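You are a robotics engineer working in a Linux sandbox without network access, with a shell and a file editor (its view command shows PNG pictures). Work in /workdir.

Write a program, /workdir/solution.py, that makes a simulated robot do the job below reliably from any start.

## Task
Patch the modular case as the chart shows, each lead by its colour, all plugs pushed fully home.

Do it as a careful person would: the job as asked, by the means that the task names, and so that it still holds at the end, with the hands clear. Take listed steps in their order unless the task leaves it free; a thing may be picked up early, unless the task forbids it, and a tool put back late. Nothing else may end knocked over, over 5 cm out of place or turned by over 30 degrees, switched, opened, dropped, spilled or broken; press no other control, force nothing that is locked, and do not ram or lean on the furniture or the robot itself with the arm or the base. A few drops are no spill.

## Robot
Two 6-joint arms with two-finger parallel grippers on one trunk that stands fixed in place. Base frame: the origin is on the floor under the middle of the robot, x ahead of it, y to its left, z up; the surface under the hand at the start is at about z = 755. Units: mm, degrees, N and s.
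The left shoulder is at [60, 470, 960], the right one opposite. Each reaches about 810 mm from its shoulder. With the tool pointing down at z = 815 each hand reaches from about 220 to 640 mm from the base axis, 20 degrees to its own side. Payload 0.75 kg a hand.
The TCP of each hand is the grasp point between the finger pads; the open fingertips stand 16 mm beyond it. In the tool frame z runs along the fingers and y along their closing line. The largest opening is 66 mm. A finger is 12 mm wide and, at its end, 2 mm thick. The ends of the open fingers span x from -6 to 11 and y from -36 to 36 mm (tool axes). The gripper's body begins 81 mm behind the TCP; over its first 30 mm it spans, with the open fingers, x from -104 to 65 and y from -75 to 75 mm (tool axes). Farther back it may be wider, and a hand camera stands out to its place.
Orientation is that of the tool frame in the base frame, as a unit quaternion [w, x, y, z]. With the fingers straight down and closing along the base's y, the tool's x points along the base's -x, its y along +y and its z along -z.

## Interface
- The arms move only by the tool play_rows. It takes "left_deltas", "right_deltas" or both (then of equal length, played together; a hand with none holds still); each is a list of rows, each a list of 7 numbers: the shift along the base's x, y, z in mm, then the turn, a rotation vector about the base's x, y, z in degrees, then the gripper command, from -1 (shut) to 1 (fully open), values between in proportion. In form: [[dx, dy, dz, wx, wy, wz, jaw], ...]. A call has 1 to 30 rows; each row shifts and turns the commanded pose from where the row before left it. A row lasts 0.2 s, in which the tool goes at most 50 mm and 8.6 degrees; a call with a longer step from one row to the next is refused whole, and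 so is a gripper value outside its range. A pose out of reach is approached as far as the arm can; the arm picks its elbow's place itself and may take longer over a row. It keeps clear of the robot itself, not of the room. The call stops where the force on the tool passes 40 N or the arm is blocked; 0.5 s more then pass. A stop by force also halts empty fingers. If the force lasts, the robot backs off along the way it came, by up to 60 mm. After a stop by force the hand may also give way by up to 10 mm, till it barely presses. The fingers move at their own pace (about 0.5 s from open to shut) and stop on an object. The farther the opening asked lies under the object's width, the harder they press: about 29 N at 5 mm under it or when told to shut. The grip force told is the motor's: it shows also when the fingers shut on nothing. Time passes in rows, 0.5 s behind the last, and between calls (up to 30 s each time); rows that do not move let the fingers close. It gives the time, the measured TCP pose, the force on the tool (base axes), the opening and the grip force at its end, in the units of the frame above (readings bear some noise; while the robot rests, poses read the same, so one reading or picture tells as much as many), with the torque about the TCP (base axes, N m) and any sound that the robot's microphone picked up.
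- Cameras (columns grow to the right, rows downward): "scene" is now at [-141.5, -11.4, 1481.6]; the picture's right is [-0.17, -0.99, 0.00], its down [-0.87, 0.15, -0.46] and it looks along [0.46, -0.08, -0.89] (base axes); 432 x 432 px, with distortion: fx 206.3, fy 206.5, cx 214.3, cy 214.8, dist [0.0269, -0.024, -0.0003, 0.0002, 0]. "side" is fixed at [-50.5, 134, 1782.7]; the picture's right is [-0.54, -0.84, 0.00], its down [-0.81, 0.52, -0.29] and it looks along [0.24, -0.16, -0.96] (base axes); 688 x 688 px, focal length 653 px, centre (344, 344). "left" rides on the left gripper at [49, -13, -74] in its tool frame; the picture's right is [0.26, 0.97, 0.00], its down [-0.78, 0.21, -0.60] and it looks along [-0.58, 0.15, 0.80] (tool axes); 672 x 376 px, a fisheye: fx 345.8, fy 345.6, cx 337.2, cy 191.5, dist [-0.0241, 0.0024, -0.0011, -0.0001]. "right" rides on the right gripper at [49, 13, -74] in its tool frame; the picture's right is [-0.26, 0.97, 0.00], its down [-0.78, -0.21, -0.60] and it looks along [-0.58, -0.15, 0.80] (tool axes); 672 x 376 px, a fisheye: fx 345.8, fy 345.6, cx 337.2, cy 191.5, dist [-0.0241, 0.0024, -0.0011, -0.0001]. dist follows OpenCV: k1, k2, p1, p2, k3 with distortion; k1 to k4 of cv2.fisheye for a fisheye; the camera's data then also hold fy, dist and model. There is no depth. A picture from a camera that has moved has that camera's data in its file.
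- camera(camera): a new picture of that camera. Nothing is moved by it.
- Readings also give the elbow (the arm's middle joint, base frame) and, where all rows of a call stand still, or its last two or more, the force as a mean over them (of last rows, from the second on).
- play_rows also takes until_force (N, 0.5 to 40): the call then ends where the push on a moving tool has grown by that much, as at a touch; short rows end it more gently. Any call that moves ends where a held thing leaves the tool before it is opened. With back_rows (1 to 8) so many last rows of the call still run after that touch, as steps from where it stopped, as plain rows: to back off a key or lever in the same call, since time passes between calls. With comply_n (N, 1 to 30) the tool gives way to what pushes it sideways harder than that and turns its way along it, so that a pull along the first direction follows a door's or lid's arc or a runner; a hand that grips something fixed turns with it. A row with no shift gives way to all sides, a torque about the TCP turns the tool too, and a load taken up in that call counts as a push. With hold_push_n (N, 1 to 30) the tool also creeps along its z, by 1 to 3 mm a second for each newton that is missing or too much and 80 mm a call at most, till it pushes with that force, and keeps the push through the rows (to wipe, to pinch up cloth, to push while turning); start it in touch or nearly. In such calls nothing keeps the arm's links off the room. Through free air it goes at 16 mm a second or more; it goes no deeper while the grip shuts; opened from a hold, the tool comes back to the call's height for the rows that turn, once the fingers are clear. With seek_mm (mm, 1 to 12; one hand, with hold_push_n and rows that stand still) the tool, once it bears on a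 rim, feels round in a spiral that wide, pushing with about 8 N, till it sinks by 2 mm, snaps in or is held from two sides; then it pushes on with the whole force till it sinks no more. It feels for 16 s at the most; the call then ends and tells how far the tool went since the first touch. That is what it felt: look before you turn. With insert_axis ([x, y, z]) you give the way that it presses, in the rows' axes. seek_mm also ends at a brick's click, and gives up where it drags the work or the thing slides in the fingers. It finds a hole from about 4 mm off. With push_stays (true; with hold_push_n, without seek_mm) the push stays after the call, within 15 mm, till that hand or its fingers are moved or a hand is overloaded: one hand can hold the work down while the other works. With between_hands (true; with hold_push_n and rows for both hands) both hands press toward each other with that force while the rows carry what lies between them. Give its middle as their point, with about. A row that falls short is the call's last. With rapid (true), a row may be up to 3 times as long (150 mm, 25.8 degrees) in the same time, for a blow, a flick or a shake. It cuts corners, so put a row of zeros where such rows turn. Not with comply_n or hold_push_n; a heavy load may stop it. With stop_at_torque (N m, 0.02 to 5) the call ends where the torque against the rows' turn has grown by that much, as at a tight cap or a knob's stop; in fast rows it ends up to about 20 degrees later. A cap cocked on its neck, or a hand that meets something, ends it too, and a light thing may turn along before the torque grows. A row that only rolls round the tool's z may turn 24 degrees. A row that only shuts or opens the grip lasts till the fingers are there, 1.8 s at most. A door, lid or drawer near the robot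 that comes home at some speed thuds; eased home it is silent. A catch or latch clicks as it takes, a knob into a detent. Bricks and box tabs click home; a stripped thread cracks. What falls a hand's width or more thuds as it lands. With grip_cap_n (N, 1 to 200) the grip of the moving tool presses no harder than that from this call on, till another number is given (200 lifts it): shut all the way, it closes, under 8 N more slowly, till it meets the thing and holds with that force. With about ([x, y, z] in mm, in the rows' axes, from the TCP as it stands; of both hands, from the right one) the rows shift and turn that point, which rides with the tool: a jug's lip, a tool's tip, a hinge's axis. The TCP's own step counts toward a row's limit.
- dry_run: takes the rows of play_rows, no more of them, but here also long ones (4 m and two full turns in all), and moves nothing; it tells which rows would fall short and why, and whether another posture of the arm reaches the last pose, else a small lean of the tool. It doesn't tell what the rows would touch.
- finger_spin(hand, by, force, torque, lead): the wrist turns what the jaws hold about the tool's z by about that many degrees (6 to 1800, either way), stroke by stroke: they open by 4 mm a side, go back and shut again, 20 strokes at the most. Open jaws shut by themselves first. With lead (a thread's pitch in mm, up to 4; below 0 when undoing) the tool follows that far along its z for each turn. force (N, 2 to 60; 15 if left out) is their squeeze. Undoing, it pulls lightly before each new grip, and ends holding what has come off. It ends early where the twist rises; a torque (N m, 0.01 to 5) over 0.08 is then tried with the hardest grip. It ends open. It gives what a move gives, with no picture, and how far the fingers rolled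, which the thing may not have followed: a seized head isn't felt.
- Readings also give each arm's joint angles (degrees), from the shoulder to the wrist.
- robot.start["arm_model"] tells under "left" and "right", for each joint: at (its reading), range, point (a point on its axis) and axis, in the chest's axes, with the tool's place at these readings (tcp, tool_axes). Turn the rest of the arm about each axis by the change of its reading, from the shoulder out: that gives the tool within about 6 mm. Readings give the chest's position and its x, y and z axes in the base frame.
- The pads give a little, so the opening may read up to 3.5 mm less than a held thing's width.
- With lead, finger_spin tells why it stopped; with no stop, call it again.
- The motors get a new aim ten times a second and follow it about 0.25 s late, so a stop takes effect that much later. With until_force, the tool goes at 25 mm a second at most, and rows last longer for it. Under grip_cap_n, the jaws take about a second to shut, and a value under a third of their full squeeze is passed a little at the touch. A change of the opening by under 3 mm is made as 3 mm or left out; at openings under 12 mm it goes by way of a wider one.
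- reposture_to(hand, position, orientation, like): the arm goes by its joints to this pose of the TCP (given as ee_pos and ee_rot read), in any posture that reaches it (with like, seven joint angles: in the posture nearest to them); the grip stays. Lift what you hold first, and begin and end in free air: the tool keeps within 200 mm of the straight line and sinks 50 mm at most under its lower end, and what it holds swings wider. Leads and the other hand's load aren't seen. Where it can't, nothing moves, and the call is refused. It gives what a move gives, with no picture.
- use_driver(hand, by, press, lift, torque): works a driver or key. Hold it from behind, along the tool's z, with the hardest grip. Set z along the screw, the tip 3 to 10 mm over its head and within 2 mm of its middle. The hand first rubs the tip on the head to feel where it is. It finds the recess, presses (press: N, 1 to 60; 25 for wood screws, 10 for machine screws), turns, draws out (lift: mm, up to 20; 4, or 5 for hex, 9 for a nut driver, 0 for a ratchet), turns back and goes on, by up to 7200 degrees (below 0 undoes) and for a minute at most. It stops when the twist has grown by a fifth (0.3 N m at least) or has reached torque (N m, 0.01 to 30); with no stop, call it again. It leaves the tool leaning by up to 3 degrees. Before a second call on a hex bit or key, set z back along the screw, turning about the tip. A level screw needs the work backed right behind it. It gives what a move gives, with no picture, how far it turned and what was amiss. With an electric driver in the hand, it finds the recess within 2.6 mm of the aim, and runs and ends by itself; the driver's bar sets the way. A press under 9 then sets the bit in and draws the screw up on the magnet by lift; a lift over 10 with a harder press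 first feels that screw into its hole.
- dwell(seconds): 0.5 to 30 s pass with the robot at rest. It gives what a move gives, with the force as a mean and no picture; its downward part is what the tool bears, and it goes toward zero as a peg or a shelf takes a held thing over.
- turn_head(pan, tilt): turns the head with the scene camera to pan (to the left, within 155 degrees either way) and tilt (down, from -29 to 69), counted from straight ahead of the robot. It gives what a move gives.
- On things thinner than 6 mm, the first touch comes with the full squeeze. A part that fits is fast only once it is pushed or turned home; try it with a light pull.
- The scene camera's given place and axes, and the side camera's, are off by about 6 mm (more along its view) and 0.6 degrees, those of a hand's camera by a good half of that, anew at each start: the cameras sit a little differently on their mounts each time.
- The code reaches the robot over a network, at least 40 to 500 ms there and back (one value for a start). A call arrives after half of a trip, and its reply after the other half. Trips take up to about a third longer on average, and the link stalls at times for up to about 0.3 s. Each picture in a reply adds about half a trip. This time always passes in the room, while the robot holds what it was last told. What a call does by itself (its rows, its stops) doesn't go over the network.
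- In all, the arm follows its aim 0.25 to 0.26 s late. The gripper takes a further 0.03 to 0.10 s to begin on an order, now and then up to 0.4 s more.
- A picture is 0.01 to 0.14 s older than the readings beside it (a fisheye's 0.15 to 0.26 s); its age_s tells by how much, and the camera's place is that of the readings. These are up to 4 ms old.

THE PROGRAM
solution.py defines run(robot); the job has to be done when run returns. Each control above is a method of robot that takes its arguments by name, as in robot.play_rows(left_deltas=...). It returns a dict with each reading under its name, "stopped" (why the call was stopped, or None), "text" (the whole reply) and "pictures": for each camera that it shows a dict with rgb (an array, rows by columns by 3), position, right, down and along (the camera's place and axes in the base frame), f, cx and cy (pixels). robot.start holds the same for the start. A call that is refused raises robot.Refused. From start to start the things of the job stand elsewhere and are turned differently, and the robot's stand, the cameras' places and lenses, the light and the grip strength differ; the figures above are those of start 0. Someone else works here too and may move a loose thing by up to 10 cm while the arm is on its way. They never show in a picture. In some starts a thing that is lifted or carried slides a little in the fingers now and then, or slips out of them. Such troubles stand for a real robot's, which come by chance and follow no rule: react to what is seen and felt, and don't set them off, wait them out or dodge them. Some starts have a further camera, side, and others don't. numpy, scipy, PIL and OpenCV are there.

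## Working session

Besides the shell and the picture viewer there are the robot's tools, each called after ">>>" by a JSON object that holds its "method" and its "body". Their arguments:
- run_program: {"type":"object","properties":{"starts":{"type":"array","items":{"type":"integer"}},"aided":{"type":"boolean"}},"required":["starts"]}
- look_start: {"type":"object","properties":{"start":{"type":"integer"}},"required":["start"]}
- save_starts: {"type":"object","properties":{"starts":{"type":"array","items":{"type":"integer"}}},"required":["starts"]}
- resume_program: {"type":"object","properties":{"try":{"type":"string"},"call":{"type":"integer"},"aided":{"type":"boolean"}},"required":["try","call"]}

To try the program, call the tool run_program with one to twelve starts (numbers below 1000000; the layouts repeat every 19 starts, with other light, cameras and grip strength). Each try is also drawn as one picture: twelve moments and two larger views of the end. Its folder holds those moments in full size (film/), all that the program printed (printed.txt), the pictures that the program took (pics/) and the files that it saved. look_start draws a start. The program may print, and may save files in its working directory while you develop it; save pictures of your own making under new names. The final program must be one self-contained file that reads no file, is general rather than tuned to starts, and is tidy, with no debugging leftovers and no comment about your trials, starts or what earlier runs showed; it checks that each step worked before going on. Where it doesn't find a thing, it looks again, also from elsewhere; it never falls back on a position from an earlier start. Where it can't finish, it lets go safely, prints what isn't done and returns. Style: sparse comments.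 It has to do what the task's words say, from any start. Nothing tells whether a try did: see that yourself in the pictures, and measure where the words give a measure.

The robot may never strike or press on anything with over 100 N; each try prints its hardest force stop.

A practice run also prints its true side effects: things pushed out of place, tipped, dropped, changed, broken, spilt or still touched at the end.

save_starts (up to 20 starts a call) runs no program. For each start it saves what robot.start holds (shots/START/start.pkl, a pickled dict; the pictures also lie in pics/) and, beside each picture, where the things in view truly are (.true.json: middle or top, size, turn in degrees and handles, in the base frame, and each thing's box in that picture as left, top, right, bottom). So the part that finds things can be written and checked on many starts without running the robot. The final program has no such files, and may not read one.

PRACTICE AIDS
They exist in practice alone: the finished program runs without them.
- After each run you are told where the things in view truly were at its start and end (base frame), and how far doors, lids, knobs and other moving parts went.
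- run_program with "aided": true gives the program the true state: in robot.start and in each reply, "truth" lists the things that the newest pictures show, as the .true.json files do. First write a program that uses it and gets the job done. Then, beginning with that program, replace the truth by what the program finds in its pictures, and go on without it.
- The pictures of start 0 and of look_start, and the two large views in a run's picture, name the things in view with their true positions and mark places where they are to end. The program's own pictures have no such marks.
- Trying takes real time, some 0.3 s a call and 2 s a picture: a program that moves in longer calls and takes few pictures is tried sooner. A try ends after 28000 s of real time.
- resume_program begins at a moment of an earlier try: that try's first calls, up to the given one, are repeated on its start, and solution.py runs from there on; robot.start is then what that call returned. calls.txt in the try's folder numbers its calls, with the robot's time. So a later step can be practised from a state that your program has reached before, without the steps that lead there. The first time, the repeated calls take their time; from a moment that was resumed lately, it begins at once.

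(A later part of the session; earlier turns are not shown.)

```bash
cd /workdir; cat src/d_plug.py src/e_chart.py src/f_site.py
```

```text
# Tints of the lead colours against the panel's mean, as (hue in degrees, strength).
PALETTE = {"red": (26, 0.85), "orange": (62, 0.6), "yellow": (86, 0.75), "green": (158, 0.42),
           "blue": (-119, 0.62), "purple": (-40, 0.5), "white": (-100, 0.06)}
BODY_RADIUS, BODY_END, PIN_RADIUS, PIN_END = 7.0, 15.0, 3.15, 45.0
FOUND = 0.52
FINGER = np.array([[x * w, y, z] for x in (-1, 1) for w, y, z in ((4.5, 0, 17), (4.5, 2, 17), (28, 9, -54), (28, 34, -54))])


def hue(colour):
    return np.array([np.cos(np.radians(PALETTE[colour][0])), np.sin(np.radians(PALETTE[colour][0]))])


def colour_named(tint):
    def distance(colour):
        strength = PALETTE[colour][1]
        return norm(tint - hue(colour) * np.clip(tint @ hue(colour), 0.7 * strength, 2.5 * strength))
    return min(PALETTE, key=distance)


def finger_mask(view, sides=(-1, 1)):
    mask = np.zeros(view.rgb.shape[:2], np.uint8)
    for side in sides:
        corners = (FINGER + [0, view.width / 2, 0]) * [1, side, 1]
        edges = np.linspace(corners[:, None], corners[None], 8).reshape(-1, 3)
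        cv2.fillConvexPoly(mask, cv2.convexHull(np.int32(view.project(edges, view.arm.mount))), 1)
    return cv2.dilate(mask, np.ones((5, 5), np.uint8))


def features(view, holding=False):
    """Per pixel: log brightness, two tints, and whether the fingers leave it free."""
    rgb = cv2.GaussianBlur(view.rgb.astype(np.float32), (0, 0), 0.7)
    free = 1 - finger_mask(view, (-view.arm.sign,) if holding else (-1, 1))
    free[[0, -1]] = free[:, [0, -1]] = 0
    return np.dstack([0.7 * np.log(rgb.mean(2) + 20), tints(rgb) - view.arm.cast, free]).astype(np.float32)


def sight_of(view, colour, holding=False):
    """A view, its features, and the direction among them in which the colour stands out."""
    return view, features(view, holding), np.array([1.0, 0, 0] if colour == "white" else [0, *hue(colour)])


def outline_table():
    """Rows of (along, across, round the rim, normal along, normal across, weight, coloured)."""
    rows = [(t, BODY_RADIUS, 0, 0, 1, 1, 1) for t in np.linspace(-13, 13, 8)]
    rows += [(t, 4.25 + 0.15 * (t + BODY_END), 0, 0, 1, 0.6, 1) for t in (-19, -21.5, -24)]
    rows += [(t, PIN_RADIUS, 0, 0, 1, 0.5, 0) for t in np.linspace(20, 40, 5)]
    rows += [(end * BODY_END, s, end * np.sqrt(BODY_RADIUS ** 2 - s ** 2), end, 0.3, 1.2, 1)
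             for end, s in ((1, 4.2), (1, 5.6), (-1, 5.6))]
    rows += [(PIN_END - 0.7, 1, 1.5, 1, 0.3, 1, 0)]
    rows = np.array(rows)
    return np.r_[rows, rows * [1, -1, 1, 1, -1, 1, 1]].T


OUTLINE = outline_table()


class Plug:
    """centre: the middle of the coloured body; axis: toward the pin's tip."""

    def __init__(self, centre, axis, score=0.0):
        self.centre, self.axis, self.score = np.array(centre, float), unit(axis), score

    @property
    def tip(self):
        return self.centre + PIN_END * self.axis

    def moved(self, T):
        return Plug(apply(T, self.centre), T[:3, :3] @ self.axis, self.score)

    def tint(self, view):
        uv = view.project(self.centre + np.arange(-8, 13, 2)[:, None] * self.axis)
        return np.median(tints(view.sample(uv[None])[0].astype(float)), 0) - view.arm.cast


def outline(eye, centres, axes):
    """Points of the plugs' outlines as seen from the eye, with their outward directions."""
    along, across, rim, out_along, out_across = OUTLINE[:5, :, None]
    sight = unit(centres - eye)
    side = unit(np.cross(axes, sight))
    away = np.cross(side, axes)
    points = centres[:, None] + along * axes[:, None]
    slant = np.sign(((points - eye) * axes[:, None]).sum(-1, keepdims=True))
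    points = points + across * side[:, None] - rim * slant * away[:, None]
    return points, out_along * np.cross(sight, side)[:, None] + out_across * side[:, None]


def outline_score(view, image, direction, centres, axes, band_mm):
    points, normals = outline(view.eye, centres, axes)
    offset = normals * np.minimum(band_mm, np.where(OUTLINE[6] > 0, 3.5, 2.5))[:, None]
    inner, outer = (view.sample(view.project(points + k * offset), image) for k in (-1, 1))
    step = (inner - outer)[..., :3]
    strong = np.linalg.norm(step, axis=-1)
    right = step @ direction
    strong, right = strong / (strong + 0.15), right / (np.abs(right) + 0.1)
    score = np.where(OUTLINE[6] > 0, 0.4 * strong + 0.6 * right, strong)
    seen = inner[..., 3] * outer[..., 3]
    return (seen * score + (1 - seen) * 0.3) @ OUTLINE[5] / OUTLINE[5].sum()


def fit_plug(sights, guess, spread, **effort):
    """The plug whose outline fits the sights best; spread: rows of one-sigma changes of centre and axis."""
    spread = np.array(spread, float)
    levers = np.hypot(np.linalg.norm(spread[:, :3], axis=1), 15 * np.linalg.norm(spread[:, 3:], axis=1))
    pixel = [norm(guess.centre - view.eye) / view.f[0] for view, _, _ in sights]

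    def rate(z, tolerance):
        centres, axes = guess.centre + z @ spread[:, :3], unit(guess.axis + z @ spread[:, 3:])
        return np.mean([outline_score(*sight, centres, axes, max(tolerance, 1.2 * px))
                        for sight, px in zip(sights, pixel)], 0)

    score, z = search(rate, levers, **effort)
    return Plug(guess.centre + z @ spread[:, :3], guess.axis + z @ spread[:, 3:], score)


def lying_spread(plug, place, degrees):
    yaw = np.cross(UP, plug.axis) * np.radians(degrees)
    return [[place, 0, 0, 0, 0, 0], [0, place, 0, 0, 0, 0], [0, 0, 0.5, 0, 0, 0], [0, 0, 0, *yaw]]


def hanging_spread(plug, eye, across, depth, height, degrees):
    away = unit((plug.centre - eye) * [1, 1, 0])
    side, tip = np.cross(UP, away), np.radians(degrees)
    return [[*(side * across), 0, 0, 0], [*(unit(plug.centre - eye) * depth), 0, 0, 0], [0, 0, height, 0, 0, 0],
            [0, 0, 0, *(side * tip)], [0, 0, 0, *(away * tip)]]


def plug_template(yaw, step):
    reach = int(30 / step)
    x, y = np.mgrid[-reach:reach + 1, -reach:reach + 1] * -step
    t, s = x * np.cos(yaw) + y * np.sin(yaw), np.abs(y * np.cos(yaw) - x * np.sin(yaw))
    shape = s < np.interp(t, [-30, -25, -15.1, -15, 15, 15.1], [2, 2.7, 4.3, 7, 7, 0])
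    around = (s < 14) & (np.abs(t) < 24) & ~shape
    return (shape / shape.sum() - around / around.sum()).astype(np.float32)


def plug_guesses(sight, colour, frame, reach, yaws):
    """Places in a frame's xy plane where the picture shows a plug-sized patch of the colour."""
    view, image, direction = sight
    sheet, yaws = Sheet(frame, (-reach, reach), (-reach, reach), 1.5), np.radians(yaws)
    image = sheet.render(view, image)[0]
    response = image[..., :3] @ direction.astype(np.float32)
    maps = np.array([cv2.filter2D(response, -1, plug_template(yaw, sheet.step)) for yaw in yaws])
    for r, c, _ in peaks(maps.max(0) * (image[..., 3] > 0.5), 0.04, 13, 12):
        yaw = yaws[maps[:, round(r), round(c)].argmax()]
        guess = Plug(sheet.world([r, c]), frame[:3, :2] @ [np.cos(yaw), np.sin(yaw)])
        if colour_named(guess.tint(view)) == colour:
            yield guess


def lying_plugs(view, colour, level, centre, reach):
    """Plugs of a colour that lie on a level surface near a place, best first."""
    sight, plugs = sight_of(view, colour), []
    frame = pose(np.eye(3), [*centre[:2], level + BODY_RADIUS])
    for guess in plug_guesses(sight, colour, frame, reach, range(0, 360, 12)):
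        ways = [Plug(guess.centre, way * guess.axis) for way in (1, -1)]
        plug = best_of(fit_plug([sight], p, lying_spread(p, 2, 6), first=200, size=100, rounds=6) for p in ways)
        if plug.score > FOUND and all(norm(plug.centre - p.centre) > 10 for p in plugs):
            plugs.append(plug)
    return sorted(plugs, key=lambda p: -p.score)


def hanging_plug(view, colour, centre, reach):
    sight = sight_of(view, colour)
    toward = unit((view.eye - centre) * [1, 1, 0])
    frame = pose(np.array([UP, np.cross(toward, UP), toward]).T, centre)
    guesses = itertools.islice(plug_guesses(sight, colour, frame, reach, range(156, 205, 8)), 4)
    return best_of(fit_plug([sight], p, hanging_spread(p, view.eye, 2, 15, 3, 5), first=600, size=150) for p in guesses)


def best_of(plugs):
    return max(plugs, key=lambda p: p.score, default=Plug(np.zeros(3), -UP))


def held_guess(slant, x=0.0, z=9.0):
    return Plug([x, 0, z], [np.sin(np.radians(slant)), 0, np.cos(np.radians(slant))])


def slant_of(plug):
    """The angle of a held plug from the fingers' direction, toward the camera."""
    return float(np.degrees(np.arctan2(plug.axis[0], plug.axis[2])))


def held_plug(view, colour, guess, place=5.0, degrees=10.0):
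    """The plug between the fingers, in tool axes."""
    own = copy.copy(view)
    own.T = view.arm.mount
    sight = sight_of(own, colour, holding=True)
    guess = Plug(guess.centre * [1, 0, 1], guess.axis * [1, 0, 1])
    pitch = np.cross([0, 1, 0], guess.axis) * np.radians(degrees)
    spread = [[place, 0, 0, 0, 0, 0], [0, 0, place, 0, 0, 0], [0, 0.6, 0, 0, 0, 0], [0, 0, 0, *pitch], [0, 0, 0, 0, 0.02, 0]]
    return fit_plug([sight], guess, spread, first=3000, size=250, seeds=4, rounds=12)


# The chart's frame: origin amid its two rows of dots, x up the sheet, y to the left, z toward the reader.
DOTS = {(row, col): np.array([47.0 * (row - 0.5), 47.5 * (3.5 - col), 0]) for row, col in JACKS}
DOT_RADIUS = 9.2
CHART_BEHIND_CASE = pose(turn([0, -68, 0]), [138, 0, 54])
CHART_HALF_WIDTH, CHART_TOP = 212.0, 180.0


def fit_chart(sights, case):
    guess = case @ CHART_BEHIND_CASE
    dots = np.array(list(DOTS.values()))
    sights = sorted(sights, key=lambda s: -s[0].sample(s[0].project(apply(guess, dots))[None], s[1])[..., 3].sum())
    sights = [s for arm in {s[0].arm for s in sights} for s in [s for s in sights if s[0].arm is arm][:3]]
    around = np.radians(np.arange(22.5, 360, 45))
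    ring = np.stack([np.cos(around), np.sin(around), 0 * around], 1)
    spread = np.array([6, 12, 9, 2.3, 1.2, 0.9])

    def rate(z, tolerance):
        steps, band_mm = z * spread, np.clip(tolerance, 1.2, 5)
        rims = [(dots[:, None] + ring * (DOT_RADIUS + k * band_mm)).reshape(-1, 3) for k in (-1, 1)]
        rims = [apply(guess, rim @ turn(steps[:, 3:]).transpose(0, 2, 1) + steps[:, None, :3]) for rim in rims]
        scores = []
        for view, image in sights:
            inner, outer = (view.sample(view.project(rim), image) for rim in rims)
            strong, seen = np.linalg.norm((inner - outer)[..., :3], axis=-1), inner[..., 3] * outer[..., 3]
            scores.append((seen * strong / (strong + 0.2)).sum(1) / (seen.sum(1) + 10))
        return np.mean(scores, 0)

    step = search(rate, spread * [1, 1, 0.5, 0.5, 0.3, 1], first=2500, size=120, seeds=2, rounds=10)[1] * spread
    return guess @ pose(turn(step[3:]), step[:3])


def read_chart(views, case):
    """The chart's frame, and the jacks whose dots bear each colour."""
    sights = [(view, features(view)) for view in views]
    chart = fit_chart(sights, case)

    def median_look(points):
        looks = np.concatenate([view.sample(view.project(apply(chart, points))[None], image)[0] for view, image in sights])
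        looks = looks[looks[:, 3] > 0.99]
        return np.median(looks[:, :3], 0) if len(looks) >= len(points) else np.full(3, np.nan)

    disc = np.array([[x, y, 0] for x in range(-6, 7, 2) for y in range(-6, 7, 2) if np.hypot(x, y) < 7])
    paper = {key: median_look(dot + np.array([[x, y, 0] for x in (0, 8, 14) for y in (-17, -14, 14, 17)]))
             for key, dot in DOTS.items()}
    cast = np.nanmean(list(paper.values()), 0)[1:]
    marked = {}
    for key, dot in DOTS.items():
        look = median_look(dot + disc)
        if np.isfinite(look + paper[key]).all():
            colour = colour_named(look[1:] - cast)
            if colour != "white" or look[0] > paper[key][0] - 0.25:
                marked.setdefault(colour, []).append(key)
    return chart, marked


DESK_HEIGHT = 755.0
PLATFORM_EDGE, PLATFORM_TOP, PLATFORM_UNDERSIDE = 177.0, 833.0, 773.0


def box_points(x, y, z, step=12):
    axes = [np.linspace(low, high, max(2, int((high - low) / step) + 1)) for low, high in (x, y, z)]
    points = np.stack(np.meshgrid(*axes), -1).reshape(-1, 3)
    return points[((points == points.min(0)) | (points == points.max(0))).any(1)]


def box_distance(points, x, y, z):
    low, high = np.array([x, y, z]).T
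    over = np.maximum(low - points, points - high)
    return np.linalg.norm(np.maximum(over, 0), axis=1) + np.minimum(over.max(1), 0)


HAND_BODY = np.r_[box_points((-29, 21), (-75, 75), (-145, -81)), box_points((-104, -45), (-25, 25), (-150, -105)),
                  box_points((-38, 38), (-38, 38), (-240, -145), 25)]
CAMERA_BODY = box_points((-15, 16), (-14, 14), (-14, 13))
FINGER_BODY = np.linspace(FINGER[[0, 1, 4, 5]], FINGER[[2, 3, 6, 7]], 9).reshape(-1, 3)


def hand_points(arm, T, opening):
    finger = FINGER_BODY + [0, opening / 2, 0]
    return apply(T, np.r_[finger, finger * [1, -1, 1], CAMERA_BODY + arm.mount[:3, 3], HAND_BODY])


class Site:
    """What stands around the hands: desk, platform, case, chart and the plugs already seated."""

    def __init__(self, panel):
        self.panel, self.chart = panel, panel.T @ CHART_BEHIND_CASE
        self.seated = {}

    @property
    def desk(self):
        return self.panel.T[2, 3] - CASE_HEIGHT

    def at(self, x, y, z):
        return apply(self.panel.T, [x, y, z])

    def local(self, point):
        return apply(inv(self.panel.T), point)

    def clearance(self, points, but=None):
        """Distance of the points from everything but the surface that they work on."""
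        local = self.local(points)
        gaps = [box_distance(points, (-400, PLATFORM_EDGE), (-700, 700), (PLATFORM_UNDERSIDE, PLATFORM_TOP)),
                box_distance(local, (PANEL_X[0], PANEL_X[1] + 10), (-PANEL_Y, PANEL_Y), (-CASE_HEIGHT, 3)),
                box_distance(apply(inv(self.chart), points), (-130, CHART_TOP), (-CHART_HALF_WIDTH, CHART_HALF_WIDTH), (-40, 0)),
                points[:, 2] - self.desk]
        gaps = [g[2 * len(FINGER_BODY):] for g in gaps] + [g[:2 * len(FINGER_BODY)] + 12 for g in gaps]
        for key in self.seated.keys() - {but}:
            off = local - JACKS[key]
            gaps.append(np.hypot(np.hypot(off[:, 0], off[:, 1]), np.maximum(off[:, 2] - 42, 0)) - BODY_RADIUS + 6)
        return min(g.min() for g in gaps)

    def merit(self, arm, T, opening, but=None):
        """How much room there is at a pose, for the hand and in the joints; below 0 if there is none."""
        q = arm.chain.posture(T)
        if q is None:
            return -100.0
        return min(self.clearance(hand_points(arm, T, opening), but), (590 - arm.chain.stretch(T)) * 0.6,
                   q[4] - 8, 165 - abs(q[5]), 20)
```

```bash
cd /workdir; cat src/g_job.py dev.py e11.py tl.py sh.py mk.sh
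```

```text
PICK_TILT, CARRY_SLANT = -25.0, 26.0
HANG_HEIGHT = 1165.0
GRIP_AT = np.array([0.0, 0.0, 9.0])


class Setback(Exception):
    """A step did not work; the state of the job says how to go on."""


def gripping(R, point):
    return pose(R, point - R @ GRIP_AT)


def upright(plug, azimuth):
    """Tool axes that point the held plug straight down."""
    R = facing(azimuth, slant_of(plug))
    return turn(np.degrees(np.cross(R @ plug.axis, -UP))) @ R


class Job:
    def __init__(self, robot):
        self.rig = Rig(robot)
        self.arms = self.rig.arms
        self.held = {}
        self.loose = {}

    # Getting to know the place

    def parked(self, arm):
        return pose(facing(-arm.sign * 40, 10), [230, arm.sign * 330, 1050])

    def park(self, *arms):
        self.rig.move({arm: self.parked(arm) for arm in arms})

    def find_case(self):
        for head in (None, (0, 60), (25, 55), (-25, 55), (0, 45)):
            if head:
                self.rig.robot.turn_head(pan=head[0], tilt=head[1])
                self.rig.resting = False
            view = self.rig.picture("scene")
            score, T = find_case(view, DESK_HEIGHT + CASE_HEIGHT)
            if score > 0.68:
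                return Panel(T, view)
        raise Setback("the case was not found")

    def panel_vantage(self, arm, azimuth, tilt, y, height):
        R = facing(arm.sign * azimuth, tilt)
        sight = R @ unit([-0.42, 0, 0.9])
        for y in range(y, y + 200, 20):
            T = pose(R, self.site.at(5, arm.sign * y, 0) + sight * height / sight[2] - R @ [49, 0, -74])
            T[2, 3] = max(T[2, 3], self.panel.T[2, 3] + 80)
            if self.site.merit(arm, T, FULL_OPENING) > 6:
                return T
        return None

    def calibrate(self, arm, views):
        """Shows the panel to the arm's camera from many postures."""
        used = 0
        for vantage in ((0, -5, 0, 220), (0, -20, 80, 190), (0, 15, 60, 190), (-70, 28, 30, 160), (-80, 0, 0, 170),
                        (-80, -20, 60, 180), (-45, -10, 60, 190), (45, -25, 80, 170), (90, -25, 90, 170)):
            T = self.panel_vantage(arm, *vantage)
            if T is None:
                continue
            self.rig.move({arm: T})
            view = self.rig.look(arm)
            views.append(view)
            if self.panel.register(view) or used and self.panel.locate(view, 8) >= 12:
                used += self.calibration.add(view)
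            if used >= 3:
                self.learn_panel(views)
        arm.cast = self.panel.cast([view for view in views if view.arm is arm])
        return used

    def learn_panel(self, views):
        for view in views:
            self.calibration.predict(view)
        self.panel.learn([view for view in views if self.panel.register(view)][:9])

    def prepare(self):
        self.park(*self.arms)
        self.panel = self.find_case()
        self.site, self.calibration = Site(self.panel), Calibration(self.panel, self.arms)
        views = []
        for arm in sorted(self.arms, key=lambda arm: norm(arm.chain.shoulder - self.panel.T[:3, 3])):
            if self.calibrate(arm, views) < 4:
                raise Setback("the panel was not seen well enough")
            self.park(arm)
        for view in views:
            self.calibration.predict(view)
        self.site.chart, marked = read_chart(views, self.panel.T)
        return marked

    # Picking a plug up

    def survey(self, arm, colours):
        spot = self.site.at(45, arm.sign * 280, 0)
        self.rig.move({arm: pose(facing(arm.sign * 90, PICK_TILT), self.site.at(50, arm.sign * 310, 125))})
        view = self.rig.look(arm)
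        for colour in colours:
            plugs = lying_plugs(view, colour, self.site.desk, spot, 200)
            if plugs:
                self.loose[colour] = plugs[:2]

    def pick_pose(self, plug):
        return gripping(facing(bearing(plug.axis) + 180, PICK_TILT), plug.centre - 3 * plug.axis)

    def pick(self, arm, colour, plug):
        rig = self.rig
        arm.opening = 28
        rig.move({arm: shifted(self.pick_pose(plug), UP * 110)})
        for height, reach in ((60, 40), (22, 15)):
            rig.settle(arm, shifted(self.pick_pose(plug), UP * height), within=4)
            found = lying_plugs(rig.look(arm), colour, plug.centre[2] - BODY_RADIUS, plug.centre, reach)
            found = [p for p in found if norm(p.centre - plug.centre) < 15]
            if not found:
                rig.shift(arm, UP * 100)
                raise Setback("the plug is no longer where it was seen")
            plug = found[0]
        T = self.pick_pose(plug)
        rig.settle(arm, shifted(T, -5 * T[:3, 2]), within=1.5, speed=10)
        rig.play({arm: [arm.aim] * 8}, hold_push_n=3)
        self.note("touch", gap(arm.T, T))
        rig.shift(arm, UP * 1.5)
        rig.jaws(arm, 0)
        guess = plug.moved(inv(arm.T))
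        rig.shift(arm, UP * 45, speed=15)
        self.measure(arm, colour, guess)

    def measure(self, arm, colour, guess=None, place=3.0, degrees=6.0):
        """Finds how the plug sits in the fingers; gives the view."""
        view = self.rig.look(arm)
        plug = held_plug(view, colour, guess or self.held[arm], place, degrees)
        if plug.score < 0.45:
            plug = best_of([plug, held_plug(view, colour, held_guess(45), 8, 18)])
        self.note("held", arm, colour, plug, view)
        if arm.width < 10.5 or plug.score < 0.35:
            self.held.pop(arm, None)
            raise Setback("the plug is not in the fingers")
        self.held[arm] = plug
        return view

    def pivot(self, arm, colour):
        """Swings the plug toward the fingers' direction by leaning its pin on the case's cheek."""
        rig, out, extra = self.rig, self.panel.T[:3, 1] * arm.sign, 0.0
        for _ in range(3):
            plug = self.held[arm]
            start = slant_of(plug)
            if start < CARRY_SLANT + 6:
                return
            hinge = plug.centre + plug.axis * ((GRIP_AT - plug.centre) @ plug.axis)
            length = norm(plug.tip - hinge) - PIN_RADIUS
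            ball = self.site.at(45, arm.sign * (PANEL_Y + PIN_RADIUS - extra), -24)

            def leaning(share, back=0.0):
                tilt = min(start - CARRY_SLANT, 15) * (1 - share)
                swing = np.radians(start + (CARRY_SLANT - start) * share - tilt)
                R = facing(bearing(out), tilt)
                return pose(R, ball + (length * np.sin(swing) + back) * out + length * np.cos(swing) * UP - R @ hinge)

            rig.move({arm: shifted(leaning(0, 20), UP * 15)}, speed=20)
            rig.settle(arm, leaning(0, 5), within=2, speed=10)
            rig.follow({arm: [leaning(share) for share in np.linspace(0, 1, 10)]}, free=False)
            self.note("pivot", gap(arm.T, leaning(1)), arm.force)
            rig.shift(arm, out * 25 + UP * 15, speed=12)
            axis = held_guess(CARRY_SLANT).axis
            self.measure(arm, colour, Plug(hinge + axis * ((plug.centre - hinge) @ plug.axis), axis), 4, 10)
            extra += np.clip(0.7 * (slant_of(self.held[arm]) - CARRY_SLANT), 0, 6)

    # Taking the hanging end

    def station(self, holder):
        return np.array([min(135, self.panel.T[0, 3] - 175), holder.sign * 50, HANG_HEIGHT])

    def hang(self, holder, over):
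        rig, s = self.rig, holder.sign
        station = self.station(holder)
        rig.move({holder: pose(facing(s * 90, 0), [*over[:2], 900])}, speed=20)
        rig.move({holder: pose(facing(s * 60, 0), [*over[:2], HANG_HEIGHT])}, speed=25, eased=True)
        taker = rig.other(holder)
        taker.opening = FULL_OPENING
        rig.move({holder: pose(facing(-s * 20, 15), [station[0], s * 230, HANG_HEIGHT]),
                  taker: pose(facing(s * 80, 28), [station[0] - 10, -s * 130, 960])}, eased=True)
        rig.move({holder: pose(facing(-s * 80, 25), station)}, eased=True)

    def take_hanging(self, taker, colour, side):
        rig, holder = self.rig, self.rig.other(taker)
        ahead = unit(holder.T[:3, 2] * [1, 1, 0])
        centre = holder.T[:3, 3] + 55 * ahead - 268 * UP
        plug = None
        for _ in range(12):
            before, plug = plug, hanging_plug(rig.look(taker), colour, centre, 70)
            self.note("hanging", taker, colour, plug)
            if before and min(plug.score, before.score) > 0.45 and norm((plug.centre - before.centre) * [1, 0.2, 1]) < 1.5:
                break
            rig.wait(0.9)
        else:
            raise Setback("the hanging plug was not seen at rest")
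        azimuth = -taker.sign * 80
        across = turn(UP * azimuth)[:, 1] * side
        R = facing(azimuth, 28, 9 * side)

        def grasp(plug, back=0.0, aside=13.0):
            return shifted(gripping(R, plug.centre - 2 * plug.axis), -across * aside - unit(R[:, 2] * [1, 1, 0]) * back)

        sights = []
        for back, aside in ((70, 35), (45, -5)):
            rig.move({taker: grasp(plug, back, aside)}, speed=15)
            view = rig.look(taker)
            sights.append(sight_of(view, colour))
            plug = fit_plug(sights, plug, hanging_spread(plug, view.eye, 4, 8, 3, 4), first=1500, size=200, seeds=2)
            self.note("near", taker, colour, plug)
        rig.move({taker: grasp(plug, 25)}, speed=10)
        rig.settle(taker, grasp(plug), within=1.5, speed=6)
        view = rig.look(taker)
        plug = fit_plug([sight_of(view, colour)], plug, hanging_spread(plug, view.eye, 4, 4, 2, 3), first=1500, size=200, seeds=2)
        self.note("there", taker, colour, plug, plug.moved(inv(taker.T)).centre)
        rig.jaws(taker, 0)
        guess = plug.moved(inv(taker.T))
        if taker.width < 10.5:
            raise Setback("the hanging plug was missed")
        x = self.station(holder)[0] + 10
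        rig.move({arm: pose(facing(-arm.sign * 70, 26), [x, arm.sign * 90, 960]) for arm in self.arms}, speed=15)
        self.measure(taker, colour, guess, 4, 8)
        self.measure(holder, colour)

    # Plugging in

    def over_jack(self, arm, key, azimuth, height, plug=None):
        plug = plug or self.held[arm]
        R = upright(plug, azimuth)
        return pose(R, self.panel.jack(key) + UP * height - R @ plug.tip)

    def approach(self, arm, key, plug=None):
        """The best azimuth for plugging a jack, and its merit."""
        def merit(azimuth):
            room = self.site.merit(arm, self.over_jack(arm, key, azimuth, -29, plug), 26, key)
            return room - abs(azimuth + arm.sign * 70) / 20 * (room > 0) * min(1, room / 10)
        return max((merit(azimuth), azimuth) for azimuth in -arm.sign * np.arange(10, 125, 10))[::-1]

    def insert(self, arm, colour, key):
        rig = self.rig
        azimuth, merit = self.approach(arm, key)
        self.note("insert", arm.side, key, azimuth, merit)
        other, goals = rig.other(arm), {arm: self.over_jack(arm, key, azimuth, 100)}
        if other in self.held:
            jack = self.panel.jack(key)
            goals[other] = pose(facing(-other.sign * 65, 26), [self.panel.T[0, 3] - 125, jack[1] + other.sign * 150, 915])
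        rig.move(goals, speed=20)
        drift = np.zeros(3)
        for height in (25, 6, 6):
            rig.settle(arm, shifted(self.over_jack(arm, key, azimuth, height), -drift), speed=12)
            view = self.measure(arm, colour, place=2, degrees=3)
            view.slack = (1.5, 0.3)
            count = self.panel.locate(view, 5)
            tip = apply(arm.T, self.held[arm].tip)
            drift = apply(view.T @ inv(view.expected), tip) - tip
            miss = tip + drift - self.panel.jack(key)
            self.note("aim", count, drift, miss, colour)
            if height < 10 and norm(miss[:2]) < 0.7:
                break
        rig.play({arm: [arm.aim] * 10}, hold_push_n=22, seek_mm=4, insert_axis=[0, 0, -1])
        self.note("pushed", apply(arm.T, self.held[arm].tip) + drift - self.panel.jack(key), arm.force, colour)
        rig.look(arm)
        rig.shift(arm, UP * 0.5)
        rig.jaws(arm, 26)
        del self.held[arm]
        self.site.seated[key] = colour
        rig.shift(arm, -arm.T[:3, 2] * 45, speed=10)
        rig.look(arm)
        rig.shift(arm, -arm.T[:3, 2] * 110, speed=20)
        self.park(arm)

    def patch(self, colour, keys):
        arm = min(self.arms, key=lambda arm: norm(arm.chain.shoulder - self.loose[colour][0].centre))
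        other = self.rig.other(arm)
        jack = dict(zip(self.arms, sorted(keys, key=lambda key: key[1])))
        self.survey(arm, [colour])
        plug = max(self.loose[colour], key=lambda p: self.site.merit(arm, self.pick_pose(p), 28))
        rest = [p for p in self.loose[colour] if p is not plug]
        self.pick(arm, colour, plug)
        self.pivot(arm, colour)
        leg = np.sign(np.cross(plug.axis, rest[0].centre - plug.centre)[2]) if rest else 1
        self.note("leg", leg)
        self.hang(arm, (rest or [plug])[0].centre + [0, arm.sign * 50, 0])
        self.take_hanging(other, colour, leg * self.flip)
        for arm in (other, arm):
            self.insert(arm, colour, jack[arm])


import pickle,time
np.set_printoptions(precision=1,suppress=True,linewidth=200)
LOG=[]; DEV=dict(truth=None,verbose=True)
class Spy:
    def __init__(s,robot): s._r=robot; s.start=robot.start; s.Refused=robot.Refused; s.n=0; s.t=0; DEV['truth']=robot.start.get('truth'); DEV['spy']=s
    def __getattr__(s,name):
        def call(**kw):
            L=getattr(s._r,name)(**kw); s.n+=1; s.t=L.get('time',s.t)
            if name=='camera':
                DEV['truth']=L.get('truth'); DEV['shot']=L['pictures'][kw['camera']]
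            else:
                extra=[l[:230] for l in L['text'].split('\n') if not l.startswith(('time','left_','right_','chest','head','left joints','right joints','stops so far'))]
                if extra: print(f'   >>#{s.n}',extra)
            return L
        return call
_move,_look,_jaws=Rig.move,Rig.look,Rig.jaws
def move(s,goals,*a,**k):
    r=_move(s,goals,*a,**k)
    if DEV['verbose']:
        for arm,T in goals.items(): print(f"#{s.robot.n} t={s.robot.t} {arm.side[0]} {arm.T[:3,3]} miss={gap(arm.T,T)} F={arm.force} w={arm.width} q={arm.q.round().astype(int)}")
    return r
def note(cam,v,rig,**kw):
    sh=dict(DEV['shot']); sh['jpg']=cv2.imencode('.png',sh.pop('rgb')[...,::-1])[1]
    import traceback; who=[f.name for f in traceback.extract_stack()[:-2]][-3:]
    LOG.append(dict(cam=cam,name='/'.join(who),shot=sh,view=v,T0=v.T.copy(),call=rig.robot.n,time=rig.robot.t,truth=DEV['truth'],arms={a.side:dict(T=a.T,q=a.q,bias=a.bias,mount=a.mount,width=a.width,opening=a.opening,cast=getattr(a,'cast',None)) for a in rig.arms},**kw))
    if 0: print(f'   pic {len(LOG)-1} {cam} {who[-1]}')
def look(s,arm):
    v=_look(s,arm); note(arm.side,v,s); return v
def fmt(p): return f'[{p.score:.2f} c={p.centre} ax={p.axis.round(2).tolist()}]'
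def vs_truth(p,colour):
    P=true_plugs(colour)
    if not P: return ''
    c,d,tilt=min(P,key=lambda k:norm(k[0]-p.centre)); return f'| T err={p.centre+10*p.axis-c} tilt {angle(p.axis,-UP):.1f}/{tilt}'+('' if d is None else f' dir {angle(d,p.axis):.1f}')
def jnote(s,what,*a):
    head=f'#{s.rig.robot.n} t={s.rig.robot.t} p{len(LOG)-1} {what}'
    if what=='held':
        arm,colour,p,v=a; w=p.moved(arm.T); LOG[-1]['plug']=(w.centre,w.axis); LOG[-1]['colour']=colour; LOG[-1]['inhand']=(p.centre,p.axis)
        print(head,arm.side[0],f'{p.score:.2f} slant {slant_of(p):.1f} c={p.centre} tip={p.tip} w={arm.width}',vs_truth(w,colour))
    elif what in('hanging','near','there'):
        arm,colour,p=a[:3]; LOG[-1]['plug']=(p.centre,p.axis); LOG[-1]['colour']=colour; print(head,fmt(p),vs_truth(p,colour),*a[3:])
    else: print(head,*a)
Job.note=jnote
def jaws(s,arm,o):
    _jaws(s,arm,o)
    if DEV['verbose']: print(f'#{s.robot.n} jaws {arm.side[0]} {o} -> {arm.width}')
Rig.move,Rig.look,Rig.jaws=move,look,jaws
def snap(rig,cam):
    v=View(rig.robot.camera(camera=cam)['pictures'][cam]); note(cam,v,rig); return v
def dump():
    for e in LOG: e['T']=e.pop('view').T
    pickle.dump(LOG,open('log.pkl','wb'))
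def true_plugs(name):
    P=[t for t in DEV['truth'] or [] if t['name']==name+' modular plug']; L=[t for t in DEV['truth'] or [] if t['name']==name+' modular lead']
    out=[]
    for t in P:
        c=np.array(t['centre']); d=None
        if L:
            rear=min(np.array(L[0]['corners']),key=lambda k:abs(norm(k-c)-33))
            if abs(norm(rear-c)-33)<3: d=unit(c-rear)
        out.append((c,d,t['tilt']))
    return out
def tr(name): print('   T',name,[(c,None if d is None else d.round(2).tolist(),t) for c,d,t in true_plugs(name)])
def run(robot):
    t0=time.time(); DEV['verbose']=False; j=Job(Spy(robot))
    try: main(j)
    except Setback as e: print('SETBACK',e)
    finally: dump(); print('wall',time.time()-t0)
def main(j):
    marked=j.prepare(); print(marked,j.panel.T[:3,3]); j.flip=-1
    for a in j.arms: j.survey(a,marked); j.park(a)
    print({c:[fmt(p) for p in P] for c,P in j.loose.items()})
    z=int(j.rig.robot.start['left_ee_pos'][2]+.5)
    for c in (['red','white'] if z==1092 else ['white','green']):
        j.patch(c,marked[c]); snap(j.rig,'scene'); tr(c)
import glob,pickle,json,time,sys,os
for f in sorted(glob.glob('/workdir/src/[a-y]_*.py')): exec(compile(open(f).read(),f,'exec'))
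from mont import mont
np.set_printoptions(precision=2,suppress=True,linewidth=200)
def loadv(path):
    p=json.load(open(path[:-4]+'.json')); p['rgb']=cv2.imread(path)[...,::-1].copy(); return View(p)
def save(path,rgb): cv2.imwrite(path,np.ascontiguousarray(rgb[...,::-1]) if rgb.ndim==3 else rgb)
def quatR(q): return Rotation.from_quat([q[1],q[2],q[3],q[0]]).as_matrix()
OFF={0:(0,0),1:(50,-50),2:(50,50),3:(50,0),4:(50,-100),5:(100,50),6:(100,50),7:(0,-150),8:(-50,-100),9:(0,0),10:(150,0),11:(150,0),12:(100,50),13:(50,-50),14:(-50,-50),15:(50,50),16:(0,-50),17:(50,-100),18:(0,0)}
def loadlog(run): return pickle.load(open(f'/workdir/runs/{run}/log.pkl','rb'))
def viewof(e,key='T'):
    sh=dict(e['shot'])
    if 'rgb' not in sh: sh['rgb']=cv2.imdecode(sh['jpg'],1)[...,::-1].copy()
    v=View(sh); v.T=e[key]; return v
class FakeArm: pass
def fullview(L,i,cast=None):
    e=L[i]; v=viewof(e); a=FakeArm(); A=e['arms'][e['cam']]; a.side=e['cam']; a.sign=1 if a.side=='left' else -1
    a.mount=A['mount']; a.cast=A.get('cast') if cast is None else cast; v.arm=a; v.width=A['width']; v.q=A['q']; v.tool=A['T']; return v
def tplugs(truth,name):
    P=[t for t in truth or [] if t['name']==name+' modular plug']; L=[t for t in truth or [] if t['name']==name+' modular lead']; out=[]
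    for t in P:
        c=np.array(t['centre']); d=None
        if L and 'corners' in L[0]:
            rear=min(np.array(L[0]['corners']),key=lambda k:abs(norm(k-c)-33))
            if abs(norm(rear-c)-33)<3: d=unit(c-rear)
        out.append((c,d,t['tilt']))
    return out
def drawplug(im,v,p,col=(0,255,0)):
    pts=outline(v.eye,p.centre[None],p.axis[None])[0][0]
    for u in v.project(pts): cv2.circle(im,tuple(int(round(x*16)) for x in u),10,col,-1,cv2.LINE_AA,4)
from tl import *
L=loadlog(sys.argv[1])
idx=eval(sys.argv[2]); cols=int(sys.argv[3]) if len(sys.argv)>3 else 3; sc=float(sys.argv[4]) if len(sys.argv)>4 else 1
ims=[]
for i in idx:
    if i>=len(L): continue
    e=L[i]; v=viewof(e); im=v.rgb[...,::-1].copy()
    for pts in e.get('draw',[]):
        for p in v.project(pts,e['T0'] if e.get('raw') else None): cv2.circle(im,tuple(int(round(x*16)) for x in p),12,(0,255,0),-1,cv2.LINE_AA,4)
    if 'plug' in e: v.T=e['T0']; drawplug(im,v,Plug(*e['plug']))
    if e['cam'] in('left','right'): im=cv2.rotate(im,cv2.ROTATE_180)
    else: im=cv2.resize(im,(376,376),interpolation=cv2.INTER_AREA) if len(sys.argv)<=5 else im
    cv2.putText(im,f"{i} {e['cam']} {e['name'].split('/')[-1]}",(5,18),0,.6,(0,255,255),2); ims.append(im)
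cv2.imwrite('v/a.png',mont(ims,cols,sc)); print(len(L))
#!/bin/bash
cat src/[a-y]_*.py "$@" > solution.py
```

```bash
cd /workdir; ls runs runs/012_start0; cut -c1-260 runs/012_start0/printed.txt
```

```text
runs:
002_start0
003_start0
004_start0
005_start0
006_start0
007_start0
008_start0
008_start18
008_start9
009_start0
009_start18
009_start3
009_start9
010_start0
010_start10
010_start12
010_start14
010_start18
010_start3
010_start7
010_start9
011_start0
011_start10
011_start12
011_start14
011_start18
011_start7
012_start0
012_start12

runs/012_start0:
calls.txt
film
film.png
log.pkl
pics
printed.txt
solution.py
{'green': [(0, 0), (1, 5)], 'purple': [(0, 1), (1, 6)], 'white': [(0, 2), (1, 3)], 'orange': [(0, 3), (0, 7)], 'blue': [(0, 5), (1, 7)], 'red': [(1, 0), (1, 2)]} [311.4 -50.9 807.6]
{'green': ['[0.72 c=[346.7 198.5 763.7] ax=[-0.02, -1.0, 0.0]]', '[0.71 c=[382.7 198.4 763.7] ax=[-0.0, -1.0, 0.0]]'], 'orange': ['[0.72 c=[457.  216.4 763.7] ax=[-0.02, -1.0, 0.0]]', '[0.66 c=[420.7 217.1 763.8] ax=[-0.0, -1.0, 0.0]]'], 'red': ['[0.73 c=[274.
#82 t=126.5 p22 touch [-0.9  2.7  1.1 -0.2  0.4  0.6]
#87 t=130.9 p23 held l 0.62 slant 60.8 c=[ 4.4  0.1 13.6] tip=[43.6  0.2 35.6] w=12.5 | T err=[ 4.  -0.4  0.2] tilt 85.9/90 dir 4.1
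#92 t=138.5 p23 pivot [ 1.6  6.5 -1.9  0.9  0.4  0.6] [ 8.6 -8.2 -2.8]
#95 t=140.8 p24 held l 0.64 slant 35.4 c=[ 2.2  0.3 14.5] tip=[28.3  1.3 51.2] w=12.7 | T err=[ 4.1 -0.1  1.1] tilt 34.4/33 dir 0.9
#98 t=145.7 p24 pivot [-0.4  2.1 -1.5  0.4  0.7  0.6] [ 9.4 -8.2 -2.1]
#101 t=148.0 p25 held l 0.58 slant 21.4 c=[-1.   1.  23.6] tip=[15.4  0.7 65.5] w=12.7 | T err=[ 2.7  1.1 -6.7] tilt 21.3/21 dir 2.3
#101 t=148.0 p25 leg -1.0
#107 t=162.8 p26 hanging [0.71 c=[157.6  10.7 908.4] ax=[-0.01, 0.1, -0.99]] | T err=[-1.5 -1.2  1.4] tilt 6.0/3 dir 2.5
#109 t=164.4 p27 hanging [0.71 c=[158.1   9.2 908.1] ax=[-0.01, 0.06, -1.0]] | T err=[ 4.  -1.2  2.2] tilt 3.4/3
#112 t=167.6 p28 near [0.34 c=[158.6  13.9 906.1] ax=[-0.01, 0.07, -1.0]] | T err=[4.5 3.5 0.2] tilt 3.9/3
#115 t=170.2 p29 near [0.55 c=[158.5  14.6 905.7] ax=[-0.02, 0.02, -1.0]] | T err=[ 4.4  3.9 -0.3] tilt 1.6/3
#121 t=175.8 p30 there [0.72 c=[158.   13.9 905.2] ax=[-0.02, 0.02, -1.0]] | T err=[ 3.8  3.1 -0.8] tilt 1.5/3 [ 0.3 10.3 12.5]
#125 t=181.9 p31 held r 0.60 slant 25.4 c=[-0.4 -0.   9.1] tip=[18.9 -0.4 49.8] w=12.7 | T err=[ 4.2  0.8 -0.6] tilt 1.3/2 dir 1.5
#126 t=181.9 p32 held l 0.62 slant 22.4 c=[-0.3  0.4 17.7] tip=[16.9  0.4 59.3] w=12.7 | T err=[ 3.9 -2.7 -3.1] tilt 3.9/6
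#126 t=181.9 p32 insert right (1, 2) 70 15.635668179057575
#132 t=189.6 p33 held r 0.55 slant 25.2 c=[-1.1 -0.1  9.3] tip=[18.1 -0.2 50. ] w=12.7 | T err=[ 5.   0.  -0.8] tilt 0.6/0 dir 1.3
#132 t=189.6 p33 aim 15 [-0.1  0.3  0.2] [-4.  -0.9 21.7] red
#137 t=193.8 p34 held r 0.58 slant 26.5 c=[-1.7 -0.3 10.1] tip=[18.4 -0.2 50.4] w=12.7 | T err=[ 5.5  0.2 -1.2] tilt 1.6/1 dir 3.3
#137 t=193.8 p34 aim 15 [-0.2  0.2  0.3] [ 0.3 -1.7  4.5] red
#141 t=196.7 p35 held r 0.57 slant 25.6 c=[-1.4 -0.2  9.8] tip=[18.  -0.3 50.4] w=12.7 | T err=[ 5.   0.2 -1.5] tilt 1.4/3 dir 2.3
#141 t=196.7 p35 aim 14 [-0.1  0.1  0.3] [-0.4  0.9  6.1] red
   >>#142 ['the right tool went since the first touch: [0.3, -1.6, -4.6]']
#142 t=216.0 p35 pushed [ 3.6  6.8 -5.7] [ 3.4 12.3 11.9] red
#151 t=227.7 p37 insert left (1, 0) -70 20.0
#157 t=234.4 p38 held l 0.58 slant 22.3 c=[-0.2  0.4 17.4] tip=[16.9  0.3 59. ] w=12.7 | T err=[ 4.4 -2.9 -0.1] tilt 0.4/2 dir 1.8
#157 t=234.4 p38 aim 12 [-0.4  0.7 -0.1] [-2.1  1.7 25. ] red
#162 t=238.3 p39 held l 0.59 slant 23.6 c=[-0.9  0.6 18.1] tip=[17.2  0.1 59.3] w=12.7 | T err=[ 4.7 -3.3 -1.5] tilt 1.6/2 dir 3.1
#162 t=238.3 p39 aim 10 [-0.3  0.3 -0.2] [-2.1  0.6  4.6] red
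#165 t=240.5 p40 held l 0.58 slant 23.8 c=[-0.8  0.6 17.5] tip=[17.3  0.1 58.6] w=12.7 | T err=[ 4.6 -3.5 -0.6] tilt 0.2/3 dir 2.6
#165 t=240.5 p40 aim 11 [-0.4  0.3 -0.4] [-0.7  0.8  6.2] red
   >>#166 ['the left tool went since the first touch: [-0.7, -1.7, -37.1]', 'heard: snap', 'stopped in row 10 (left hand): it sank and bears again, or is held from two sides; the commanded pose is now the measured one']
#166 t=252.6 p40 pushed [  4.5  -7.  -38.4] [0.4 1.3 4.7] red
   T red [(array([399.,  28., 785.]), [0.15, 0.88, -0.45], 63), (array([329.,  90., 812.]), [0.03, 0.0, -1.0], 1)]
#190 t=279.1 p46 touch [ 6.4 -0.3  5.3  0.  -1.3 -0.2]
#195 t=283.5 p47 held r 0.56 slant 63.2 c=[-1.8  0.2 15.9] tip=[38.4  1.8 36.2] w=12.5 | T err=[ 2.1 -0.2  0.2] tilt 88.6/90 dir 3.3
#198 t=289.1 p47 pivot [-0.9 -4.2 -1.8 -0.3  0.  -0. ] [ 9.2  7.1 -4. ]
#201 t=291.3 p48 held r 0.50 slant 32.2 c=[-2.1  0.3 15.3] tip=[21.9  1.5 53.3] w=12.7 | T err=[ 2.3 -0.5  1.6] tilt 32.0/33 dir 2.2
#204 t=296.2 p48 pivot [ 0.1 -2.7 -1.7 -0.5 -0.1 -0. ] [ 8.9  6.5 -4.2]
#207 t=298.4 p49 held r 0.45 slant 24.5 c=[-2.3  0.5 15.6] tip=[16.4  1.9 56.5] w=12.5 | T err=[ 3.6 -0.2  1.1] tilt 24.0/25 dir 1.7
#207 t=298.4 p49 leg 1.0
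#213 t=313.4 p50 hanging [0.66 c=[148.1   3.1 907.3] ax=[-0.03, -0.02, -1.0]] | T err=[0.8 7.9 0.3] tilt 2.2/3
#215 t=315.1 p51 hanging [0.52 c=[197.   13.9 823.2] ax=[0.5, 0.09, -0.86]] | T err=[ 48.   21.8 -82.4] tilt 30.8/2
#217 t=316.7 p52 hanging [0.62 c=[154.8  -8.7 906. ] ax=[-0.02, -0.04, -1.0]] | T err=[-0.4  1.9  0. ] tilt 2.6/3
#219 t=318.4 p53 hanging [0.63 c=[155.2  -7.2 906.5] ax=[-0.01, -0.06, -1.0]] | T err=[3.1 1.2 0.5] tilt 3.3/3
#222 t=321.7 p54 near [0.54 c=[156.2  -9.1 905.8] ax=[-0.01, -0.04, -1.0]] | T err=[ 4.1 -0.5 -0.2] tilt 2.4/3
#225 t=324.3 p55 near [0.60 c=[156.1  -9.1 905.4] ax=[-0.01, -0.04, -1.0]] | T err=[ 4.  -0.5 -0.6] tilt 2.6/3
#231 t=329.8 p56 there [0.58 c=[155.8  -9.4 905.2] ax=[-0.01, -0.04, -1.0]] | T err=[ 3.7 -0.8 -0.8] tilt 2.4/3 [  2.5 -13.4  13.9]
#235 t=336.1 p57 held l 0.45 slant 11.4 c=[-1.6  0.8 16.8] tip=[ 7.3  2.1 60.9] w=12.5 | T err=[ 6.4 -6.7 -7.4] tilt 15.2/2 dir 12.8
#236 t=336.1 p58 held r 0.47 slant 25.9 c=[-2.6  0.5 16.2] tip=[17.1  0.9 56.7] w=12.5 | T err=[ 3.7 -0.   1.3] tilt 0.1/1 dir 2.4
#236 t=336.1 p58 insert left (0, 2) -50 19.0
#241 t=342.5 p59 held l 0.44 slant 6.2 c=[ 0.2  0.5 17. ] tip=[ 5.   2.5 61.7] w=12.5 | T err=[ 6.5 -3.3 -8.2] tilt 5.3/14 dir 20.1
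#241 t=342.5 p59 aim 15 [-0.2 -0.2  0.1] [ 1.3 -1.6 24.4] white
#246 t=346.6 p60 held l 0.44 slant 8.2 c=[ 2.   0.2 17. ] tip=[ 8.3  2.2 61.5] w=12.5 | T err=[ 3.9 -1.5 -8.5] tilt 1.8/19 dir 15.4
#246 t=346.6 p60 aim 11 [-0.3 -0.1  0. ] [-4.9  1.9  2.9] white
#249 t=348.9 p61 held l 0.40 slant 15.6 c=[ 4.5  0.4 23. ] tip=[16.5  1.2 66.3] w=12.5 | T err=[  2.3   0.2 -15.2] tilt 7.4/17 dir 10.4
#249 t=348.9 p61 aim 11 [-0.1  0.  -0. ] [-4.8  4.9  0.4] white
   >>#250 ['the left tool went since the first touch: [3.8, 2.2, -32.8]', 'stopped in row 10 (left hand): it sank and bears again, or is held from two sides; the commanded pose is now the measured one']
#250 t=363.5 p61 pushed [  3.9   0.6 -50. ] [-0.4  2.2  2.3] white
#259 t=374.2 p63 insert right (1, 3) 80 19.5
#263 t=379.6 p64 held r 0.37 slant 31.9 c=[5.  1.9 7.9] tip=[28.7  3.1 46.1] w=12.5 | T err=[  0.3 -12.1   4.3] tilt 5.8/1
#263 t=379.6 p64 aim 15 [-0.4 -0.   0.5] [ -4.6 -14.6  29.3] white
#268 t=383.8 p65 held r 0.40 slant 31.5 c=[-0.2  1.3  9.9] tip=[23.2  3.3 48.3] w=12.5 | T err=[ 0.9 -7.6  3.9] tilt 1.6/6 dir 148.5
#268 t=383.8 p65 aim 12 [0.1 0.2 0.4] [-1.5  4.9  3.7] white
#273 t=387.7 p66 held r 0.41 slant 28.6 c=[0.5 2.  6.2] tip=[22.1  3.  45.7] w=12.5 | T err=[-0.  -9.2  7.5] tilt 3.3/6 dir 146.8
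#273 t=387.7 p66 aim 11 [0.3 0.2 0.2] [-0.8 -0.6  9.1] white
   >>#274 ['the right tool went since the first touch: [3.6, -9.1, -12.7]', 'stopped in row 10 (right hand): the held thing left the tool; the commanded pose is now the measured one']
#274 t=399.7 p66 pushed [ 4.7 -4.  -6.2] [-5.5 -6.7 -0.7] white
   T white [(array([281., -29., 814.]), [-0.85, 0.52, 0.0], 90), (array([315.,  22., 829.]), None, 53)]
wall 762.1237604618073
```

```bash
cd /workdir; python3 sh.py 012_start0 "[23,24,25,31,32,33,34,35,36,38,40,41]" 3 0.9
```

```text
70
```

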